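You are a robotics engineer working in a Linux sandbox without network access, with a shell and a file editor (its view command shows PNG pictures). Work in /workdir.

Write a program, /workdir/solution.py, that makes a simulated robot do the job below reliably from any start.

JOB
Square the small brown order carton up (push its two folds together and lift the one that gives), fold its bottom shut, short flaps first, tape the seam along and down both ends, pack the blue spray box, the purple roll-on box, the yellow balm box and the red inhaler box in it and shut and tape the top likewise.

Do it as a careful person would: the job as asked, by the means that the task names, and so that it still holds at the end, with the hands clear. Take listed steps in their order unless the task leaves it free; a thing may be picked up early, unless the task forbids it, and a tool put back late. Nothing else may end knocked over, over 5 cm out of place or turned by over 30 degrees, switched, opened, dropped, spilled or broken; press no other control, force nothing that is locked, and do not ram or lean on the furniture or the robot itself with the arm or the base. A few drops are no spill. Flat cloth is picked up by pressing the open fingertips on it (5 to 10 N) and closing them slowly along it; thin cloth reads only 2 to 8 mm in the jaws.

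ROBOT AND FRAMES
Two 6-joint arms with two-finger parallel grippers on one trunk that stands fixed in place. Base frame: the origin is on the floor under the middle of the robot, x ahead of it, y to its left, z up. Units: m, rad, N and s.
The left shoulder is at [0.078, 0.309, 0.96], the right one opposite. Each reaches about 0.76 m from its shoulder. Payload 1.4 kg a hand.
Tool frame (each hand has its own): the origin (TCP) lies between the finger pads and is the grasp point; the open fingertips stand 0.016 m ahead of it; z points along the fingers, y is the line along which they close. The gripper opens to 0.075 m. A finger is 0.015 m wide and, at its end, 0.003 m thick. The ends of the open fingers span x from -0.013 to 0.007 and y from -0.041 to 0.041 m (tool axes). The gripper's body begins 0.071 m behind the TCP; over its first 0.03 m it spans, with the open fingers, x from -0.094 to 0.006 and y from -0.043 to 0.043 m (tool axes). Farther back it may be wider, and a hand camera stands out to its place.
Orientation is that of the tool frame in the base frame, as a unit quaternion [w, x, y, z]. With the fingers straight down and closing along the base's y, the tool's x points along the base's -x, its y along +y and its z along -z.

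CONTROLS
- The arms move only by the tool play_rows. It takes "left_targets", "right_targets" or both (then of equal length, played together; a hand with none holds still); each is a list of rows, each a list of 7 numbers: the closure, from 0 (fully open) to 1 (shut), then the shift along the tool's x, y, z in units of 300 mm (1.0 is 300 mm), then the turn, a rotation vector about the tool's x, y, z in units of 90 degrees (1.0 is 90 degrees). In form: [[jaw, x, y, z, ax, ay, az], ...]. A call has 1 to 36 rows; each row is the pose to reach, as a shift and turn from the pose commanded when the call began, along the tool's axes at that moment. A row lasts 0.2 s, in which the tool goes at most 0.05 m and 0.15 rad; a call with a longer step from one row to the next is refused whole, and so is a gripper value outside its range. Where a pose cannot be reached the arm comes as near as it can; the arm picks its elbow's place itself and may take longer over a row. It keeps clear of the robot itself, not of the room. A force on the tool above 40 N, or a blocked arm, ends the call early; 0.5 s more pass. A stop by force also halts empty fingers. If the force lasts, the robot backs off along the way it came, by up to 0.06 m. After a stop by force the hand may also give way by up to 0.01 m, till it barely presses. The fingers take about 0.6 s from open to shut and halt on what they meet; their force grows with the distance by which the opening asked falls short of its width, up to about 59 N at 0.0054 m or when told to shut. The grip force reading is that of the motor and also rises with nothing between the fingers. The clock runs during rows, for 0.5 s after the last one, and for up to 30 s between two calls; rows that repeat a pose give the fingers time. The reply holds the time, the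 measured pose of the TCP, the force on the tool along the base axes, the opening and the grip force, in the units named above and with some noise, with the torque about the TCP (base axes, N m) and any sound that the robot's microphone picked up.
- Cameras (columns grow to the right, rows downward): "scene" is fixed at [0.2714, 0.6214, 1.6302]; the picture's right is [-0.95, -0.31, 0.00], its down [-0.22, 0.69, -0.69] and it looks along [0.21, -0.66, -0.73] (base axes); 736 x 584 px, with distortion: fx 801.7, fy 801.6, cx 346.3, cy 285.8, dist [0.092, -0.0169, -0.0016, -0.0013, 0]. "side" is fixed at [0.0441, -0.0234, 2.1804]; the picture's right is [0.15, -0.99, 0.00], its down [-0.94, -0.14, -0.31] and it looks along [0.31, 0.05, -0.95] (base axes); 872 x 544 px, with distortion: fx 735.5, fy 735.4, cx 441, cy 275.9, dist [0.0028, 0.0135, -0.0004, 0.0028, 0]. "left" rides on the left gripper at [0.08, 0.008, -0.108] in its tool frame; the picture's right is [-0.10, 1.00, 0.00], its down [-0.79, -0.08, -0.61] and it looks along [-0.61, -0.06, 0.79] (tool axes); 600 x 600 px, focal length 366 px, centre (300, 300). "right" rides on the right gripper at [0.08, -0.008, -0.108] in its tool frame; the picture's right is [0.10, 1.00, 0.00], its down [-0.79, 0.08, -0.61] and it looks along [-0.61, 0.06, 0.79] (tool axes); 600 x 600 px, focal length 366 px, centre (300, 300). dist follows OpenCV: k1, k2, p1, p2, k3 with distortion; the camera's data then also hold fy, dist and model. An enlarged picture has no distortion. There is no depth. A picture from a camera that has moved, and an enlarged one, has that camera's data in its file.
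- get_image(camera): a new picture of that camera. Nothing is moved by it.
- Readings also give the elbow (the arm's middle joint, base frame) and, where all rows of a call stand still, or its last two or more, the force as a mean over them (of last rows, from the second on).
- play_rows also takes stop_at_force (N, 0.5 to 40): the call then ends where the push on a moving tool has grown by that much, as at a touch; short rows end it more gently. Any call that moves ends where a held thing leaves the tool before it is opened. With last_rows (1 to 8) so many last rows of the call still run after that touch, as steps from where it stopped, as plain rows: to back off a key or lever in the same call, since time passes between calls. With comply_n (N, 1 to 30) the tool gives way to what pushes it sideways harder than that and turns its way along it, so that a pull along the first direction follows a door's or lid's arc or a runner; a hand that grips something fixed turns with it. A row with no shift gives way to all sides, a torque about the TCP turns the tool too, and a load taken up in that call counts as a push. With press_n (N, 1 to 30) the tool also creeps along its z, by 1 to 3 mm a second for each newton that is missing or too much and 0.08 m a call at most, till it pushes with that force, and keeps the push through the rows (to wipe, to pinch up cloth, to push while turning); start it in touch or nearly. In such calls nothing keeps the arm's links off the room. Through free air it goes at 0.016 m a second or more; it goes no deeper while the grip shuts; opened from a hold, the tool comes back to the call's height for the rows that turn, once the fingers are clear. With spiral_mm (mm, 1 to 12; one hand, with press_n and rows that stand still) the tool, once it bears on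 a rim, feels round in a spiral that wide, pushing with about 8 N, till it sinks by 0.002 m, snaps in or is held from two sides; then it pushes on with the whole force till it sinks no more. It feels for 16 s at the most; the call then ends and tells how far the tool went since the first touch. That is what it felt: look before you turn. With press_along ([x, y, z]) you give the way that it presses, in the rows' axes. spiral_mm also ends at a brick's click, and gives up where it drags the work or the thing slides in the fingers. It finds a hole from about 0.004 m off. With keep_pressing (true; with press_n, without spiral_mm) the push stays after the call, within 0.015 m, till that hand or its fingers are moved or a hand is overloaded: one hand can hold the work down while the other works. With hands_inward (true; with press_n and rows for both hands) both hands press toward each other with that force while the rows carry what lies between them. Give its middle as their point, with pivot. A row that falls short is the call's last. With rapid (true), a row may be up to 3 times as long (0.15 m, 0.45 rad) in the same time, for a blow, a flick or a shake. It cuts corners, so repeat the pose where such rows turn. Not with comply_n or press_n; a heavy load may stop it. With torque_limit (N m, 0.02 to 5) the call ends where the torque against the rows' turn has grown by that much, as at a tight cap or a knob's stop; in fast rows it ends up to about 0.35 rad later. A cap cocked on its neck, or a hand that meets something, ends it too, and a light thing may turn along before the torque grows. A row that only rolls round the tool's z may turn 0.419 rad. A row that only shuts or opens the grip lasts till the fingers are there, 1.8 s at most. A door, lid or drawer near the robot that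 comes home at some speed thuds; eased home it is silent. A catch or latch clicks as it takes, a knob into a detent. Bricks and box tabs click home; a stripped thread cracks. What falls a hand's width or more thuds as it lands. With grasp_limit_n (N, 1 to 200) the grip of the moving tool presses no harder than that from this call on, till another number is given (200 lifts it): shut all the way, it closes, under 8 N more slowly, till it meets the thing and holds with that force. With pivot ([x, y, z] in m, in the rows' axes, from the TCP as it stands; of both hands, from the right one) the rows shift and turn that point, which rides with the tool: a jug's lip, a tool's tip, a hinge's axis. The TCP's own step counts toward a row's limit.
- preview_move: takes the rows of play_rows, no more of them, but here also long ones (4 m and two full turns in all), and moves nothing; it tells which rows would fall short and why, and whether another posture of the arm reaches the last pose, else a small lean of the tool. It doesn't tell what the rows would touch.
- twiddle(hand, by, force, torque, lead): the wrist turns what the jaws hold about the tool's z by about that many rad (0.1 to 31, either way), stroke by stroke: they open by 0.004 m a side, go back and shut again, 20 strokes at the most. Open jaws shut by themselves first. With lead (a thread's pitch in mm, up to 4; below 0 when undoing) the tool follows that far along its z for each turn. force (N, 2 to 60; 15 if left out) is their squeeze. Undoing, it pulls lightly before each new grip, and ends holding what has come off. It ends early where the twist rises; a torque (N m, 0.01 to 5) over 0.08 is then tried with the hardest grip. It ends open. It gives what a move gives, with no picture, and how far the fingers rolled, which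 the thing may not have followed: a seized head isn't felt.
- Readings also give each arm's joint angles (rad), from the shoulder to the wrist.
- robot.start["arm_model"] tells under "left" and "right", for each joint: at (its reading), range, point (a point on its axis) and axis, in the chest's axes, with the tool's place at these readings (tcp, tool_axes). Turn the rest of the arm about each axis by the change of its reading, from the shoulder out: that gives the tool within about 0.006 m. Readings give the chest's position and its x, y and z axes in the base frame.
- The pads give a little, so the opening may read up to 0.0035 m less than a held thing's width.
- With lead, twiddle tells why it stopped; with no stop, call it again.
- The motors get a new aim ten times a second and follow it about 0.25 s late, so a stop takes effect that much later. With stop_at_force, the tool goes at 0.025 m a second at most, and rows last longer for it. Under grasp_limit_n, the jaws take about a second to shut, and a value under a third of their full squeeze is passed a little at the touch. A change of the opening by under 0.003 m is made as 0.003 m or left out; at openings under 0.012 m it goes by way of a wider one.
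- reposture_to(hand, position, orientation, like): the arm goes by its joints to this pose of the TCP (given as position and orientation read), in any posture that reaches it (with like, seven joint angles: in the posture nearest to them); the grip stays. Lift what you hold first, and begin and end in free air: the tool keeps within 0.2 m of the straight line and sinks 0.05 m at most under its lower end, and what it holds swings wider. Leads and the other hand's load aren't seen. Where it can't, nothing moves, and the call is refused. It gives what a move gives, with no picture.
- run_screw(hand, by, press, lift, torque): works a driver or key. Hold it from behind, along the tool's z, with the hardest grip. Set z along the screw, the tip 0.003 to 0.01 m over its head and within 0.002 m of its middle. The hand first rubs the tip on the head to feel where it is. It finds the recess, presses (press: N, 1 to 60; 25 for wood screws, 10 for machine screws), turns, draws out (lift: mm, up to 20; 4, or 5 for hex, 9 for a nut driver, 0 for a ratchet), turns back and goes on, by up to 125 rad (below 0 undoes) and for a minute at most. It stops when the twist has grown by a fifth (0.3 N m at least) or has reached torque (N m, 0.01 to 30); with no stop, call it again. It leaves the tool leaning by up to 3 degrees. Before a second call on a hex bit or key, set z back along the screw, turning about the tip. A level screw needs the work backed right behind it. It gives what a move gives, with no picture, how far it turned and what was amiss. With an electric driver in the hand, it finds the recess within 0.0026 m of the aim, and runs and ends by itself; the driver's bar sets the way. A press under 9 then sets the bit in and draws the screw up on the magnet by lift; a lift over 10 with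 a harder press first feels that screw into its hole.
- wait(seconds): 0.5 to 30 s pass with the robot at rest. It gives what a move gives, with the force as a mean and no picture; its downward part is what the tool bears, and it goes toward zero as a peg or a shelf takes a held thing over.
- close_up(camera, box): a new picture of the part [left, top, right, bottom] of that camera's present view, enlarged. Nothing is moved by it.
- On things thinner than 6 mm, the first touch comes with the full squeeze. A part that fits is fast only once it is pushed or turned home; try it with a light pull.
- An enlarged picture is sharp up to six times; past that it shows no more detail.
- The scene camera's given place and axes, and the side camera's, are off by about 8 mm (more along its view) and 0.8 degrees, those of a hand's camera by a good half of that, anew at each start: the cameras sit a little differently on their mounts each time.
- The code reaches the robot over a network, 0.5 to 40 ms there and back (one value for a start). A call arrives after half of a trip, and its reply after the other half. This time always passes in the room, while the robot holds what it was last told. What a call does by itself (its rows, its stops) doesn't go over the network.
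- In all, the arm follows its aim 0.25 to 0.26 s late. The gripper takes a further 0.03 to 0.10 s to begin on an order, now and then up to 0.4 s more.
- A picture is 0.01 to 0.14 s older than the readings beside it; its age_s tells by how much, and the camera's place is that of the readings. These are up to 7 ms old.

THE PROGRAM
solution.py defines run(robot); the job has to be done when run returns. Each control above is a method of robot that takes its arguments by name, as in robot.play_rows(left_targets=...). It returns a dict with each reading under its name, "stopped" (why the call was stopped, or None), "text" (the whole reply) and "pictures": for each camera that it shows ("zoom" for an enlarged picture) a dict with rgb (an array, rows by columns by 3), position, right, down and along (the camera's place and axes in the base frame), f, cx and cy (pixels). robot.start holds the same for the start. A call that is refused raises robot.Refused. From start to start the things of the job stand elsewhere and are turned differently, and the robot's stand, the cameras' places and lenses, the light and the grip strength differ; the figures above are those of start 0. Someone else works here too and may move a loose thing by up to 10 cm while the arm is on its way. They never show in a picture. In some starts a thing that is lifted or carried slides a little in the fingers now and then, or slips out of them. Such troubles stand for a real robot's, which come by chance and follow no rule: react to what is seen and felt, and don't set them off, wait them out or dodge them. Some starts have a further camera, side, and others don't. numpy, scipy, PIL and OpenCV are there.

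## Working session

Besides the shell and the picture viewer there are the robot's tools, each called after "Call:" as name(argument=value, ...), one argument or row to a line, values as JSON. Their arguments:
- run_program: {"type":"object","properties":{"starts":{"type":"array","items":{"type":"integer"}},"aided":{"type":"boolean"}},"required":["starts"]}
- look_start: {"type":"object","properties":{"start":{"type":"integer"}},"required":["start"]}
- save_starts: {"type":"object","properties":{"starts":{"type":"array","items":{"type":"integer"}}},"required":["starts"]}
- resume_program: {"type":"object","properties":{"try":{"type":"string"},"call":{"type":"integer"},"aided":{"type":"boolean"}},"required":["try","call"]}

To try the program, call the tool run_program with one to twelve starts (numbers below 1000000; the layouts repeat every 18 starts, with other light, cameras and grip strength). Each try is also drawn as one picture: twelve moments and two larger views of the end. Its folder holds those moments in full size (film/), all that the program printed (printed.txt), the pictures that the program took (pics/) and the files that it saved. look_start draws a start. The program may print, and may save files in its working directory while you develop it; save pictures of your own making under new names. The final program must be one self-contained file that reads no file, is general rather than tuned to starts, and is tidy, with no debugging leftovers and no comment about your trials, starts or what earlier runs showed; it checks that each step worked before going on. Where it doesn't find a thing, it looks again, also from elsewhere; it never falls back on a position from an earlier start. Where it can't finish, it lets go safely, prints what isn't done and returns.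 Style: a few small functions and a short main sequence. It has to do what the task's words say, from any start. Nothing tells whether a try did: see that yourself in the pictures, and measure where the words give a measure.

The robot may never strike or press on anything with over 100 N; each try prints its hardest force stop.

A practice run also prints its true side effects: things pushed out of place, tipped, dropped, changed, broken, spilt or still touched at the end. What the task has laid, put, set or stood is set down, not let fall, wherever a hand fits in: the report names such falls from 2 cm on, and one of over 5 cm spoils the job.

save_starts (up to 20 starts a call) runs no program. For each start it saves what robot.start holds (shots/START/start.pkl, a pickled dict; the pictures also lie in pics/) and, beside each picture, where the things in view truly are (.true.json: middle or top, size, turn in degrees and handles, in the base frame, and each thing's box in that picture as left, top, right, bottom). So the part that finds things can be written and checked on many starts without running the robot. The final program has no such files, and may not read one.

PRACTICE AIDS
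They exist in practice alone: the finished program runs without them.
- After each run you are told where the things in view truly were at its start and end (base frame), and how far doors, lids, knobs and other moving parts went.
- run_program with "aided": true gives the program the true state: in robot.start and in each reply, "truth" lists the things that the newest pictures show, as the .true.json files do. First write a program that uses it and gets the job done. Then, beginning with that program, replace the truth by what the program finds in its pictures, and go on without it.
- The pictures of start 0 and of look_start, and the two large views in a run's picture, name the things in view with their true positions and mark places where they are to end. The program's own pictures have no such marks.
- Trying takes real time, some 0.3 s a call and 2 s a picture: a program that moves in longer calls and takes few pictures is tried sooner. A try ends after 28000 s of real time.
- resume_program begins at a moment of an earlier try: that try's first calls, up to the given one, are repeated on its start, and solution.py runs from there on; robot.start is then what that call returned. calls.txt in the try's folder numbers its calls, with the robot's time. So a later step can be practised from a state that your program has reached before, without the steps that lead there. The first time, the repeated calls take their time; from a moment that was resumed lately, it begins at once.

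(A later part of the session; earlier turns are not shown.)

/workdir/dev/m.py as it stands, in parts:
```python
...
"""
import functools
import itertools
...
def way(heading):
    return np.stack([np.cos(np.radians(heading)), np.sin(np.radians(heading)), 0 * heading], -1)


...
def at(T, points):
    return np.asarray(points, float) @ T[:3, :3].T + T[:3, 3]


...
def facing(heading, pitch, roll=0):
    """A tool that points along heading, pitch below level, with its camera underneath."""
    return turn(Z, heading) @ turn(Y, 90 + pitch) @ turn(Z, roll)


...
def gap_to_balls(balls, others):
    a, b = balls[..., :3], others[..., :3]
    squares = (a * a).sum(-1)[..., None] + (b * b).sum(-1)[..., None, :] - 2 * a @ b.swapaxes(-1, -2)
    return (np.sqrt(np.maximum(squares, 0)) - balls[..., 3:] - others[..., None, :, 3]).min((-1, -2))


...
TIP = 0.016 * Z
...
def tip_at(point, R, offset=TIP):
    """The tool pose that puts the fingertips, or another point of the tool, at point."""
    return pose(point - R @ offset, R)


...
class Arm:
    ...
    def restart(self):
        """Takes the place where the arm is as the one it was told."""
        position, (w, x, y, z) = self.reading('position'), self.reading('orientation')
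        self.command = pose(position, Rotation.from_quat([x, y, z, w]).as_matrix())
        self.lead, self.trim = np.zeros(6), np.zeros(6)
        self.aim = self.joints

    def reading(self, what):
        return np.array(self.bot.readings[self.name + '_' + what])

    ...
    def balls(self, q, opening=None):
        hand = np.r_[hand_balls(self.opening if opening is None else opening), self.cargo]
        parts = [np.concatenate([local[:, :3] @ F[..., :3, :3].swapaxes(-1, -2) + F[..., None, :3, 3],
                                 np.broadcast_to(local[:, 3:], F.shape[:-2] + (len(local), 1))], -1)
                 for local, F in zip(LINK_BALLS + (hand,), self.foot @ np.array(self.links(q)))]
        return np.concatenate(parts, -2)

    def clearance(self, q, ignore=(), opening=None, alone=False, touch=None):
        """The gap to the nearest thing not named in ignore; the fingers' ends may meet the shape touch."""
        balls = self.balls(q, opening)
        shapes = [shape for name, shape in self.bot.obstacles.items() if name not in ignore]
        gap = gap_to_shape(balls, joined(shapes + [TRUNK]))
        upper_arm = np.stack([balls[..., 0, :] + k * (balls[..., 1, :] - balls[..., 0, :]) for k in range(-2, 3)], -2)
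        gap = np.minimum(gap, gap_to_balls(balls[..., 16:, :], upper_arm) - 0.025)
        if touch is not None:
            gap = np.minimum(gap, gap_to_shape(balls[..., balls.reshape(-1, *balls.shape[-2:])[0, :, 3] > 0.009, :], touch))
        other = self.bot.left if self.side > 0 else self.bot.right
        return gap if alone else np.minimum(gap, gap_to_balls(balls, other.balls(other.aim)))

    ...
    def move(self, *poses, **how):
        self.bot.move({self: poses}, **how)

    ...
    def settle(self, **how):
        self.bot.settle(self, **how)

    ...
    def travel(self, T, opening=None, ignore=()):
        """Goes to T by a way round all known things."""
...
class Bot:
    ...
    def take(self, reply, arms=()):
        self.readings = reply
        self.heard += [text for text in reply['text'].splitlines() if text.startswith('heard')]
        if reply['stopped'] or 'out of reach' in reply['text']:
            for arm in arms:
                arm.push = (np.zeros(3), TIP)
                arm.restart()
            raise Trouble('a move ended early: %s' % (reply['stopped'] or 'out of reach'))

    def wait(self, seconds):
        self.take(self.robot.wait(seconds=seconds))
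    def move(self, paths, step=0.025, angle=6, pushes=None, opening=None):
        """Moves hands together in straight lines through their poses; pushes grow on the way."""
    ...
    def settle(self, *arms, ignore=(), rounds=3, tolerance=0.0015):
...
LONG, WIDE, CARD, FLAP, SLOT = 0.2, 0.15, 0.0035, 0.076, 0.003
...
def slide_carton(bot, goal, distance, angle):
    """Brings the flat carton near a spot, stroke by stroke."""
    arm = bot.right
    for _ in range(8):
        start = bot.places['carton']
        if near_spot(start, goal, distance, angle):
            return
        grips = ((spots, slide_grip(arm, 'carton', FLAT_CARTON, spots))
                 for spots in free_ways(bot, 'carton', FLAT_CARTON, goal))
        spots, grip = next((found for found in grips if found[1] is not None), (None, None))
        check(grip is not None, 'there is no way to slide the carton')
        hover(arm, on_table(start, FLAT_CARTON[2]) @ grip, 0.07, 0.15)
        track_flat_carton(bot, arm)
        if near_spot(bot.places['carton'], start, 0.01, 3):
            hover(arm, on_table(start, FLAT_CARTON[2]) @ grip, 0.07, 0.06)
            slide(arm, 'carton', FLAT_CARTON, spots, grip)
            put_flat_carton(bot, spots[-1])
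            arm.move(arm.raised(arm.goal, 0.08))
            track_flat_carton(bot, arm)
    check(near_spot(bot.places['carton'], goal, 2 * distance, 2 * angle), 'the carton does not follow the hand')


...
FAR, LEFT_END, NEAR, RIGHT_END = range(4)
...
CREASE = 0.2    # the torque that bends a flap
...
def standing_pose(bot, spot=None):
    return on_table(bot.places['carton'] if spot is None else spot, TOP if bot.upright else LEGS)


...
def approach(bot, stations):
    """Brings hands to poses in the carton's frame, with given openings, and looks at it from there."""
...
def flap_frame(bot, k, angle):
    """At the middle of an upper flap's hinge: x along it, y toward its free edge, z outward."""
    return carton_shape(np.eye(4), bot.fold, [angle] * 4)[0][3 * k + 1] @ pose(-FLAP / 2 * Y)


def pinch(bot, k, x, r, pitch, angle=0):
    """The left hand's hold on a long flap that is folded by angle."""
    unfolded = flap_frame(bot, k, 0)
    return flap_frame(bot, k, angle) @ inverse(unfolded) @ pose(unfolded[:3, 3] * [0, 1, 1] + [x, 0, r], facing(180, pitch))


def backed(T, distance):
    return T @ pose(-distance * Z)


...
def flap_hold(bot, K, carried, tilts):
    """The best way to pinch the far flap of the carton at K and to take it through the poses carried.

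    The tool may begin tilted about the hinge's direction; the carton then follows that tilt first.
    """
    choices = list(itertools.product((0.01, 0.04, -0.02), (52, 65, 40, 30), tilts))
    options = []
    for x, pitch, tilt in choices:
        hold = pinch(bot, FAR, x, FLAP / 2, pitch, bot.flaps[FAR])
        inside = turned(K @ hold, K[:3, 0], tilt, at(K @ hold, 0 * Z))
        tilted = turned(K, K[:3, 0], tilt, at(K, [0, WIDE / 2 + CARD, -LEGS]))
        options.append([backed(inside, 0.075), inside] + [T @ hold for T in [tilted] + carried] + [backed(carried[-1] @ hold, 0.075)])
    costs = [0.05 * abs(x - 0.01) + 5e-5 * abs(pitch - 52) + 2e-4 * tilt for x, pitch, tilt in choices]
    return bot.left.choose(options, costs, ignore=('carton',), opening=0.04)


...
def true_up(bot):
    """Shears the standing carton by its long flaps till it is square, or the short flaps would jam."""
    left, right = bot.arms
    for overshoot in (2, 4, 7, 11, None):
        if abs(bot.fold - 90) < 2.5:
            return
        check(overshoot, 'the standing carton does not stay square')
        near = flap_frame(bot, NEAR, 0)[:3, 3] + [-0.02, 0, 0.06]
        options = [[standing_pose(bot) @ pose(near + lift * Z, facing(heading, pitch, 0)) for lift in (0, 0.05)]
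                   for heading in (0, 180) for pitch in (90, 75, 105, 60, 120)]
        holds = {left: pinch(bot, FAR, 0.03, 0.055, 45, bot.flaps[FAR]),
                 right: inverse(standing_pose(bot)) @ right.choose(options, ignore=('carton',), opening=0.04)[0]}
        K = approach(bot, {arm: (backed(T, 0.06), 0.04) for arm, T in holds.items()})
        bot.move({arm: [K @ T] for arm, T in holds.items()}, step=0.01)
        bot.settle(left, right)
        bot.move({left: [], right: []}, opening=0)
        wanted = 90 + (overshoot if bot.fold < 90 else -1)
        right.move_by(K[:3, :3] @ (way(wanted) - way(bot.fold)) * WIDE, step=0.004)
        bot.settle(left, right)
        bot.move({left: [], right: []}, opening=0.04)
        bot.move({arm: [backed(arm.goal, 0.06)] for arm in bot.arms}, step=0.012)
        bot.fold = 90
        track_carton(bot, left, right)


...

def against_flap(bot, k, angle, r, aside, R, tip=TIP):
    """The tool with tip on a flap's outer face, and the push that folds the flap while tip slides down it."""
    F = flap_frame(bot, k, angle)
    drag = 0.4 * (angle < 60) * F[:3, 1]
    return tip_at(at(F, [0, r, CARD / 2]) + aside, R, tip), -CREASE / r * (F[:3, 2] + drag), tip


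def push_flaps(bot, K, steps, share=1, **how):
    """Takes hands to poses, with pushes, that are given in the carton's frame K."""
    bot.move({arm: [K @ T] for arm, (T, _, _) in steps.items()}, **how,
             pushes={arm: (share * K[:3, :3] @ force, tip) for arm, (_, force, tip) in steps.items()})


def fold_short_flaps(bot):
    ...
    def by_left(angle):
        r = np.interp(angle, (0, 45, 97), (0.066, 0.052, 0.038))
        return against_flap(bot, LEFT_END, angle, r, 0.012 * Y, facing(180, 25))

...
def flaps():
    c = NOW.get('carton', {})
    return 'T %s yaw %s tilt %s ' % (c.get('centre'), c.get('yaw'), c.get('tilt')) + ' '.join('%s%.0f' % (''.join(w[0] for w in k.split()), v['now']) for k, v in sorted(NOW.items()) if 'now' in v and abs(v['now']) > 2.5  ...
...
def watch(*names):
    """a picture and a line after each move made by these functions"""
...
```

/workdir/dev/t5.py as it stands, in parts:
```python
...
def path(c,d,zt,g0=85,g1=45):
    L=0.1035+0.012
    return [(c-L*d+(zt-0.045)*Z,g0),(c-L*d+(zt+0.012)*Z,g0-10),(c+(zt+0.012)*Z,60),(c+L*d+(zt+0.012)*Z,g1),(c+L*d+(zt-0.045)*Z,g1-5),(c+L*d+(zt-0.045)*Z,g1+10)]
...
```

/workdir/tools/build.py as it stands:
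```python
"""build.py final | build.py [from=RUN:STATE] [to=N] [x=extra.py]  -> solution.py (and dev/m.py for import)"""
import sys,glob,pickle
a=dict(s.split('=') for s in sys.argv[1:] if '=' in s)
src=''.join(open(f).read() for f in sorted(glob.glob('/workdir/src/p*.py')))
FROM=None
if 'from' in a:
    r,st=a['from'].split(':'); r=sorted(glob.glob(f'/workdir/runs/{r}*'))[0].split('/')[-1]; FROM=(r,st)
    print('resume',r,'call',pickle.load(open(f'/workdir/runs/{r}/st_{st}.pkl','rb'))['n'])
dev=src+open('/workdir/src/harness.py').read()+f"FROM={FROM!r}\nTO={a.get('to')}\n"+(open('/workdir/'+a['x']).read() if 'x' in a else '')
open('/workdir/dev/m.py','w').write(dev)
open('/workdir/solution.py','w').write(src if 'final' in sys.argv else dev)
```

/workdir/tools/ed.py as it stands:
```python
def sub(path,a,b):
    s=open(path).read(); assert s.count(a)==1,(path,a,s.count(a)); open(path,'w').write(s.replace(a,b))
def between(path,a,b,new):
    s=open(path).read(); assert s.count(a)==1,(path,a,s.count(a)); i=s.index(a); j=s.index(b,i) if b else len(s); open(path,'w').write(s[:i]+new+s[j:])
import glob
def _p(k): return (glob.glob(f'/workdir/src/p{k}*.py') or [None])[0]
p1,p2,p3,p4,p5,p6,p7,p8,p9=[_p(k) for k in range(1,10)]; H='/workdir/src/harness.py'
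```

Call:
resume_program(
  try="073_start9",
  call=466,
  aided=true,
)

```text
start 9: the program ran to its end; ended at 714 s after 62 calls; force stops 0; side effects: none; picture: runs/076_start9/film.png
truly, at the start (base frame, m): small brown order carton middle [0.42, -0.299, 0.742], turned -81.0 degrees; blue spray box middle [0.293, 0.153, 0.757], turned 174.0 degrees; small brown order carton inside top [0.374, -0.307, 0.818], turned -81.0 degrees; purple roll-on box middle [0.425, 0.077, 0.757], turned 27.0 degrees; yellow balm box middle [0.375, -0.021, 0.781], turned 0.0 degrees; red inhaler box middle [0.44, -0.103, 0.757], turned 162.0 degrees; small brown order carton left bottom flap middle [0.33, -0.289, 0.748], turned to 0.0 degrees (shut 90.0, open 0.0); small brown order carton front bottom flap middle [0.33, -0.314, 0.742], turned to 0.0 degrees (shut 90.0, open 0.0); small brown order carton left wall middle [0.416, -0.275, 0.748], turned to 2.0 degrees (shut 90.0, open 0.0); small brown order carton left top flap middle [0.502, -0.261, 0.748], turned to 0.0 degrees (shut 90.0, open 0.0); small brown order carton back bottom flap middle [0.354, -0.462, 0.751], turned to 0.0 degrees (shut 90.0, open 0.0); small brown order carton front top flap middle [0.51, -0.285, 0.742], turned to 0.0 degrees (shut 90.0, open 0.0); brown gift tray middle [0.5, 0.35, 0.755], turned -90.0 degrees; small brown order carton back wall middle [0.444, -0.447, 0.751], turned to 178.0 degrees (shut 90.0, open 0.0); small brown order carton right bottom flap middle [0.362, -0.486, 0.744], turned to -0.0 degrees (shut 90.0, open 0.0); small brown order carton right wall middle [0.448, -0.472, 0.744], turned to 2.0 degrees (shut 90.0, open 0.0)
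truly, at the end (base frame, m): small brown order carton middle [0.349, -0.249, 0.869], turned -51.0 degrees; blue spray box middle [0.64, -0.341, 0.781], turned 0.0 degrees; small brown order carton inside top [0.409, -0.201, 0.916], turned -51.0 degrees; purple roll-on box middle [0.64, -0.414, 0.781], turned 1.0 degrees; yellow balm box middle [0.645, -0.55, 0.781], turned 0.0 degrees; red inhaler box middle [0.642, -0.48, 0.781], turned 1.0 degrees; small brown order carton front bottom flap middle [0.348, -0.249, 0.96], turned to -1.4 degrees (shut 90.0, open 0.0); small brown order carton left bottom flap middle [0.348, -0.124, 0.956], turned to 1.4 degrees (shut 90.0, open 0.0); small brown order carton left wall middle [0.347, -0.123, 0.869], turned to 87.8 degrees (shut 90.0, open 0.0); small brown order carton right bottom flap middle [0.463, -0.267, 0.952], turned to 29.3 degrees (shut 90.0, open 0.0); small brown order carton back bottom flap middle [0.474, -0.155, 0.96], turned to -3.8 degrees (shut 90.0, open 0.0); small brown order carton back wall middle [0.472, -0.157, 0.869], turned to 92.2 degrees (shut 90.0, open 0.0); small brown order carton right wall middle [0.474, -0.282, 0.869], turned to 87.8 degrees (shut 90.0, open 0.0); small brown order carton front top flap middle [0.35, -0.248, 0.778], turned to 1.1 degrees (shut 90.0, open 0.0); small brown order carton left top flap middle [0.347, -0.123, 0.782], turned to 0.0 degrees (shut 90.0, open 0.0); small brown order carton back top flap middle [0.472, -0.157, 0.778], turned to 0.9 degrees (shut 90.0, open 0.0)
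truly, parts that move: small brown order carton left bottom flap turns from 90 (shut) to 0 (open) degrees: 0 at the start, -0.1 to 11.6 on the way, 1.4 at the end; small brown order carton front bottom flap turns from 90 (shut) to 0 (open) degrees: 0 at the start, -2.8 to 1.4 on the way, -1.4 at the end; small brown order carton left wall turns from 90 (shut) to 0 (open) degrees: 2 at the start, 2 to 92.4 on the way, 87.8 at the end; small brown order carton left top flap turns from 90 (shut) to 0 (open) degrees: 0 at the start, 0 to 0 on the way, 0 at the end; small brown order carton back bottom flap turns from 90 (shut) to 0 (open) degrees: 0 at the start, -4 to 0 on the way, -3.8 at the end; small brown order carton front top flap turns from 90 (shut) to 0 (open) degrees: 0 at the start, -2.1 to 1.5 on the way, 1.1 at the end; small brown order carton back wall turns from 90 (shut) to 0 (open) degrees: 178 at the start, 87.6 to 178 on the way, 92.2 at the end; small brown order carton right bottom flap turns from 90 (shut) to 0 (open) degrees: -0 at the start, -0 to 58.9 on the way, 29.3 at the end
28  0.036  0.029] trim [-0.01   0.032  0.014 -0.016  0.016  0.008]
  T 478 cmd-enc [-0.017  0.051  0.039 -0.037  0.031  0.013] trim [-0.01   0.032  0.014 -0.016  0.016  0.008]
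  T 479 cmd-enc [-0.019  0.017  0.036 -0.033  0.032  0.004] trim [-0.01   0.032  0.014 -0.016  0.016  0.008]
  T 480 cmd-enc [-0.021  0.057  0.041 -0.034  0.036  0.038] trim [-0.012  0.035  0.021 -0.019  0.018  0.011]
  T 481 cmd-enc [-0.023  0.064  0.046 -0.034  0.037  0.049] trim [-0.014  0.042  0.026 -0.019  0.022  0.024]
  T 482 cmd-enc [-0.026  0.064  0.051 -0.032  0.039  0.058] trim [-0.017  0.048  0.032 -0.019  0.024  0.035]
  T 483 cmd-enc [-0.026  0.066  0.056 -0.022  0.041  0.02 ] trim [-0.017  0.048  0.032 -0.019  0.024  0.035]
  T 484 cmd-enc [ 0.005  0.019 -0.026  0.026  0.003  0.019] trim [-0.017  0.048  0.032 -0.019  0.024  0.035]
  488 carton [  0.394  -0.174 128.894] fold 91 [-5. -0. -1. -0.] err [-3. -0. -0.]  90 bbf-4 lw91 rw91 q 0.75 [150, 182, 152, 173]
   NOTE 489 ['left hand out of reach, approached as far as the arm can: row 22 (row 22: the arm would meet the other arm; short by 0.018 m and 0.052 rad)']
  494 carton [  0.394  -0.174 128.848] fold 91 [-4. -0. -2. -0.] err [-3. -0. -0.]  90 bbf-4 lw91 rw91 q 0.70 [91, 100, 110, 255]
496 fold_short_f_1896 l[10 -4 -23] r[2 3 -1] c[-2 -3 0] 90 bbf-4 lw91 rw91
501 fold_short_f_1898 l[1 0 0] r[-1 1 1] c[-2 -3 0] 90 bbf-4 lw91 rw91
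503 fold_short_f_1900 l[4  0 -11] r[1 -1 1] c[-3 -3 0] 90 bbf-4 lbf8 lw90 rbf10 rw90
505 fold_short_f_1900 l[14  1 -26] r[-5 0 4] c[-8 -2 0] 90 bbf-4 lbf11 lw89 rbf24 rw89
507 fold_short_f_1900 l[25 -1 -43] r[-3 0 -1] c[-16 0  0] 90 bbf-4 lw89 rbf48 rw89
509 fold_short_f_1902 l[17  3 -24] r[-5 3 -3] c[-32  3  0] 90 bbf-4 lw88 rbf56 rw88
511 fold_short_f_1902 l[8 5 -5] r[-5 3 -3] c[-37  4  0] 90 bbf-4 lw88 rbf59 rw88
513 fold_short_f_1904 l[29  2 -52] r[9  8 -10] c[-34  5  0] 90 bbf-4 lw88 rbf29 rw88
515 fold_short_f_1904 l[29  2 -52] r[8 8 -9] c[-34  5  0] 90 bbf-4 lw88 rbf29 rw88
517 fold_short_f_1904 l[29  1 -52] r[3 8 -7] c[-34  5  0] 90 bbf-4 lw88 rbf29 rw88
520 fold_short_f_1905 l[-4 0 13] r[3 8 -8] c[-34  5  0] 90 bbf-4 lw88 rbf29 rw88
522 fold_short_f_1906 r[3  9 -13] c[-34  5  0] 90 bbf-4 lw88 rbf29 rw88
  528 carton [  0.408  -0.203 128.682] fold 88 [-4. 95. -2. 95.] err [-3.  0. -0.]  90 bbf-4 lw88 rbf29 rw88 q 0.70 [90, 141, 153]
FAILED at call 528 ['fold_flaps:1977', 'roll_long_flap:1915', 'approach:1741', 'check:25'] Trouble('the carton has moved')
== state fail call 528 t=714
```

```bash
cd /workdir
python3 - <<'E'
import sys; sys.path.insert(0,'tools')
from ed import *
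sub(p2,"""            for arm in arms:
                arm.push = (np.zeros(3), TIP)
                arm.restart()
            raise""","""            for arm in arms:
                arm.push = (np.zeros(3), TIP)
                arm.restart()
            for arm in arms:
                arm.confirm()
            raise""")
sub(p2,"""    def reading(self, what):""","""    def confirm(self):
        \"\"\"Tells the robot that same place outright, since rows only say how to go on from the last one.\"\"\"
        position, orientation, like = (self.reading(what).tolist() for what in ('position', 'orientation', 'joint angles'))
        with contextlib.suppress(self.bot.robot.Refused):
            self.bot.readings = self.bot.robot.reposture_to(hand=self.name, position=position, orientation=orientation, like=like)

    def reading(self, what):""")
sub(p1,"import functools","import contextlib\nimport functools")
sub(p2,"gap_to_balls(balls, other.balls(other.aim))","gap_to_balls(balls, other.balls(other.joints))")
between(p7,"        near = flap_frame(bot, NEAR, 0)","        K = approach(bot, {arm: (backed(T, 0.06), 0.04)","""        holds = {left: pinch(bot, FAR, 0.04, 0.06, 45, bot.flaps[FAR]), right: pinch(bot, NEAR, -0.05, 0.06, 62, bot.flaps[NEAR])}
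""")
sub(p7,"K = approach(bot, {arm: (backed(T, 0.06), 0.04) for arm, T in holds.items()})","K = approach(bot, {arm: (backed(T, 0.055), 0.04) for arm, T in holds.items()})")
sub(p7,"""        bot.settle(left, right)
        bot.move({left: [], right: []}, opening=0.04)
        bot.move({arm: [backed(arm.goal, 0.06)] for arm in bot.arms}, step=0.012)
        bot.fold = 90
""","""        bot.settle(left, right, ignore=(Z, K[:3, 1]), rounds=2)
        bot.move({left: [], right: []}, opening=0.04)
        bot.move({arm: [backed(arm.goal, 0.055)] for arm in bot.arms}, step=0.012)
        bot.fold = 90
""")
sub(p7,"The left hand's hold on a long flap","A hand's hold on a long flap")
sub(p7,"hold = pinch(bot, FAR, x, FLAP / 2, pitch, bot.flaps[FAR])","hold = pinch(bot, FAR, x, FLAP - min(0.071 * way(pitch)[1] - 0.018, 0.038), pitch, bot.flaps[FAR])")
between(p7,"def against_flap","def push_flaps",'''def against_flap(bot, k, angle, r, aside, R, tip=TIP):
    """The tool with tip on a flap's outer face, r from the hinge; the push that folds the flap; tip."""
    F = flap_frame(bot, k, angle)
    return tip_at(at(F, [0, r, CARD / 2]) + aside, R, tip), -CREASE / r * F[:3, 2], tip


''')
sub(p7,"""        r = np.interp(angle, (0, 45, 97), (0.066, 0.052, 0.038))
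        return against_flap(bot, LEFT_END, angle, r, 0.012 * Y, facing(180, 25))""","""        r, pitch = (np.interp(angle, (0, 42, 97), values) for values in ((0.064, 0.054, 0.038), (10, 25, 25)))
        return against_flap(bot, LEFT_END, angle, r, 0.012 * Y, facing(180, pitch))""")
sub(p7,"""    start = bot.places['carton']
    for arm, (T, opening) in stations.items():
        arm.travel(standing_pose(bot) @ T, opening)
""","""    start = bot.places['carton']
    for arm, (T, opening) in sorted(stations.items(), key=lambda station: -station[0].side):
        arm.travel(standing_pose(bot) @ T, opening)
""")
E
cat > x/a.py <<'E'
watch('fold_short_flaps','roll_long_flap','press_far_flap','press_near_flap')
E
python3 tools/build.py from=073_start9:7 x=x/a.py;  V=1 python3 tools/dry.py 9 | tail -1
```

```text
resume 073_start9 call 466
t=100 calls=57 {'arms': (0.017, ['push_flaps:1881']), 'trunkL': (0.039, ['roll_long_flap:1927']), 'trunkR': (0.051, ['press_far_flap:1948']), 'roomL': (0.368, ['approach:1748']), 'roomR': (0.186, ['approach:1748'])}
```

Call:
resume_program(
  try="073_start9",
  call=466,
  aided=true,
)

```text
start 9: the program ran to its end; ended at 774 s after 126 calls; force stops 0; side effects: order carton back bottom is still touched; order carton front bottom is still touched; picture: runs/077_start9/film.png
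truly, at the start (base frame, m): small brown order carton middle [0.42, -0.299, 0.742], turned -81.0 degrees; blue spray box middle [0.293, 0.153, 0.757], turned 174.0 degrees; small brown order carton inside top [0.374, -0.307, 0.818], turned -81.0 degrees; purple roll-on box middle [0.425, 0.077, 0.757], turned 27.0 degrees; yellow balm box middle [0.375, -0.021, 0.781], turned 0.0 degrees; red inhaler box middle [0.44, -0.103, 0.757], turned 162.0 degrees; small brown order carton left bottom flap middle [0.33, -0.289, 0.748], turned to 0.0 degrees (shut 90.0, open 0.0); small brown order carton front bottom flap middle [0.33, -0.314, 0.742], turned to 0.0 degrees (shut 90.0, open 0.0); small brown order carton left wall middle [0.416, -0.275, 0.748], turned to 2.0 degrees (shut 90.0, open 0.0); small brown order carton left top flap middle [0.502, -0.261, 0.748], turned to 0.0 degrees (shut 90.0, open 0.0); small brown order carton back bottom flap middle [0.354, -0.462, 0.751], turned to 0.0 degrees (shut 90.0, open 0.0); small brown order carton front top flap middle [0.51, -0.285, 0.742], turned to 0.0 degrees (shut 90.0, open 0.0); brown gift tray middle [0.5, 0.35, 0.755], turned -90.0 degrees; small brown order carton back wall middle [0.444, -0.447, 0.751], turned to 178.0 degrees (shut 90.0, open 0.0); small brown order carton right bottom flap middle [0.362, -0.486, 0.744], turned to -0.0 degrees (shut 90.0, open 0.0); small brown order carton right wall middle [0.448, -0.472, 0.744], turned to 2.0 degrees (shut 90.0, open 0.0)
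truly, at the end (base frame, m): small brown order carton middle [0.329, -0.227, 0.869], turned -49.0 degrees; blue spray box middle [0.64, -0.341, 0.781], turned 0.0 degrees; small brown order carton inside top [0.387, -0.177, 0.916], turned -49.0 degrees; purple roll-on box middle [0.64, -0.414, 0.781], turned 1.0 degrees; yellow balm box middle [0.645, -0.55, 0.781], turned 0.0 degrees; red inhaler box middle [0.642, -0.48, 0.781], turned 1.0 degrees; small brown order carton left bottom flap middle [0.345, -0.127, 0.918], turned to 89.9 degrees (shut 90.0, open 0.0); small brown order carton right bottom flap middle [0.427, -0.225, 0.918], turned to 89.9 degrees (shut 90.0, open 0.0); small brown order carton back bottom flap middle [0.414, -0.149, 0.922], turned to 90.2 degrees (shut 90.0, open 0.0); small brown order carton front bottom flap middle [0.357, -0.203, 0.931], turned to 76.2 degrees (shut 90.0, open 0.0); small brown order carton left wall middle [0.32, -0.098, 0.869], turned to 91.2 degrees (shut 90.0, open 0.0); small brown order carton back wall middle [0.443, -0.124, 0.869], turned to 88.8 degrees (shut 90.0, open 0.0); small brown order carton right wall middle [0.452, -0.253, 0.869], turned to 91.2 degrees (shut 90.0, open 0.0); small brown order carton right top flap middle [0.452, -0.253, 0.781], turned to 0.0 degrees (shut 90.0, open 0.0); small brown order carton back top flap middle [0.441, -0.126, 0.778], turned to 3.8 degrees (shut 90.0, open 0.0); small brown order carton left top flap middle [0.32, -0.098, 0.781], turned to 0.0 degrees (shut 90.0, open 0.0)
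truly, parts that move: small brown order carton left bottom flap turns from 90 (shut) to 0 (open) degrees: 0 at the start, 0 to 109.6 on the way, 89.9 at the end; small brown order carton front bottom flap turns from 90 (shut) to 0 (open) degrees: 0 at the start, -1.2 to 89.2 on the way, 76.2 at the end; small brown order carton left wall turns from 90 (shut) to 0 (open) degrees: 2 at the start, 2 to 92.4 on the way, 91.2 at the end; small brown order carton left top flap turns from 90 (shut) to 0 (open) degrees: 0 at the start, 0 to 0 on the way, 0 at the end; small brown order carton back bottom flap turns from 90 (shut) to 0 (open) degrees: 0 at the start, -4.7 to 90.3 on the way, 90.2 at the end; small brown order carton front top flap turns from 90 (shut) to 0 (open) degrees: 0 at the start, 0 to 7.3 on the way, 1.8 at the end; small brown order carton back wall turns from 90 (shut) to 0 (open) degrees: 178 at the start, 87.6 to 178 on the way, 88.8 at the end; small brown order carton right bottom flap turns from 90 (shut) to 0 (open) degrees: -0 at the start, -0 to 98.1 on the way, 89.9 at the end
rw92
  526 carton [  0.382  -0.175 129.918] fold 92 [  2.  97. -11.  89.] err [ 2.  5. -0.]  86 bbf-4 ftf5 lbf98 lw92 rbf98 rw92 q 0.60 [46, 132, 149]
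528 roll_long_fl_1921 l[4 4 -8] r[-2 6 -1] c[-2 5 0] 86 bbf-4 ftf5 lbf98 lw92 rbf98 rw92
533 roll_long_fl_1923 l[1 0 -2] r[-2 6 -1] c[-2 6 0] 86 bbf-4 ftf5 lbf98 lw92 rbf98 rw92
536 roll_long_fl_1926 l[-1 5 -2] r[-1 5 -0] c[-3 3 -1] 88 ftf3 lbf96 lw92 rbf96 rw92
538 roll_long_fl_1927 l[-1 2 -3] r[-1 7 1] c[-4 5 0] 90 bbf66 ftf7 lbf94 lw91 rbf94 rw91
540 press_far_fl_1947 l[0 1 -2] r[-1 8 1] c[-3 2 0] 90 bbf67 ftf5 lbf89 lw91 rbf88 rw91
542 press_far_fl_1948 l[1 1 -3] r[2 8 2] c[-3 2 0] 90 bbf67 ftf4 lbf89 lw91 rbf88 rw91
547 press_far_fl_1950 l[1 0 -5] r[4 9 3] c[-3 1 0] 90 bbf69 lbf89 lw91 rbf88 rw91
549 press_far_fl_1951 l[1 0 -3] r[4 9 3] c[-3 1 0] 90 bbf69 lbf89 lw91 rbf88 rw91
552 press_far_fl_1951 l[-1 1 -0] r[3 10 0] c[-3 1 0] 90 bbf73 lbf89 lw91 rbf88 rw91
554 press_far_fl_1952 r[3 9 -2] c[-3 1 0] 90 bbf90 lbf90 lw91 rbf90 rw91
  558 carton [  0.381  -0.176 130.236] fold 91 [90. 97. -0. 89.] err [-2.  1.  0.]  90 bbf90 ftf3 lbf90 lw91 rbf90 rw91 q 0.83 [112, 121, 127]
560 roll_long_fl_1921 l[3 -6 -8] r[3 8 -2] c[-2 -1 -0] 90 bbf90 ftf3 lbf90 lw91 rbf90 rw91
565 roll_long_fl_1923 l[0 2 4] r[3 9 -2] c[-2 -1 -0] 90 bbf90 lbf90 lw91 rbf90 rw91
568 roll_long_fl_1926 l[-1 0 5] r[3 9 -3] c[-2 -1 -0] 90 bbf90 lbf90 lw91 rbf90 rw91
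570 roll_long_fl_1927 l[-1 -4 2] r[3 7 -2] c[-3 -3 1] 90 bbf90 btf3 fbf67 lbf90 lw91 rbf90 rw91
574 press_near_f_1965 l[-2 -3 5] r[4 8 -3] c[-3 -1 1] 90 bbf90 fbf42 lbf90 lw91 rbf90 rw91
577 press_near_f_1965 l[-3 0 7] r[3 8 -3] c[-3 -1 1] 90 bbf90 fbf37 lbf90 lw91 rbf90 rw91
579 press_near_f_1966 l[0 0 3] r[3 8 -2] c[-3 -1 1] 90 bbf90 fbf37 lbf90 lw91 rbf90 rw91
585 press_near_f_1969 l[4 -4 -7] r[4 6 -2] c[-3 -4 1] 90 bbf90 btf4 fbf58 lbf90 lw91 rbf90 rw91
587 press_near_f_1969 l[3 4 2] r[3 5 -2] c[-3 -4 1] 90 bbf90 btf4 fbf69 lbf90 lw91 rbf90 rw91
589 press_near_f_1969 l[-7 12 15] r[3 5 -2] c[-3 -4 1] 90 bbf90 btf4 fbf74 lbf90 lw91 rbf90 rw91
   NOTE 591 ['stopped in row 1 (left hand): the arm was blocked (hand on something outside); the commanded pose is now the measured one']
FAILED at call 592 ['fold_flaps:1982', 'press_near_flap:1970', 'press:370', 'move:2110', 'move:488', 'send:450', 'take:461'] Trouble('a move ended early: stopped in row 1 (left hand): the arm was blocked (hand on something outside); the commanded pose is now the measured one')
== state fail call 592 t=774
```

```bash
cd /workdir; wc -l src/*.py; ls x tools dev
```

```text
   122 src/harness.py
   149 src/p1_geometry.py
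   400 src/p2_arm.py
   247 src/p3_vision.py
   349 src/p4_things.py
   392 src/p5_boxes.py
   144 src/p6_square.py
   301 src/p7_close.py
    13 src/p9_main.py
  2117 total
dev:
__pycache__
c2.py
c3.py
c4.py
c5a.py
c5b.py
c5c.py
c5d.py
c5e.py
c5f.py
c5g.py
c6.py
c7.py
c8.py
cal1.py
col.npy
col.py
d1.py
d2.py
d3.py
fit.py
fitcol.py
gun.py
k1.py
kin.py
lay.py
lib.py
m.py
map1.py
mock.py
ops.py
s1.py
s2.py
solid.py
sph.py
t2.py
t3.py
t4.py
t5.py
t6.py
t7.py
t_lay.py
t_reach1.py
v1.py
v2.py
vis.py

tools:
build.py
dry.py
dryall.sh
ed.py
plot.py
sheet.py

x:
a.py
b.py
```

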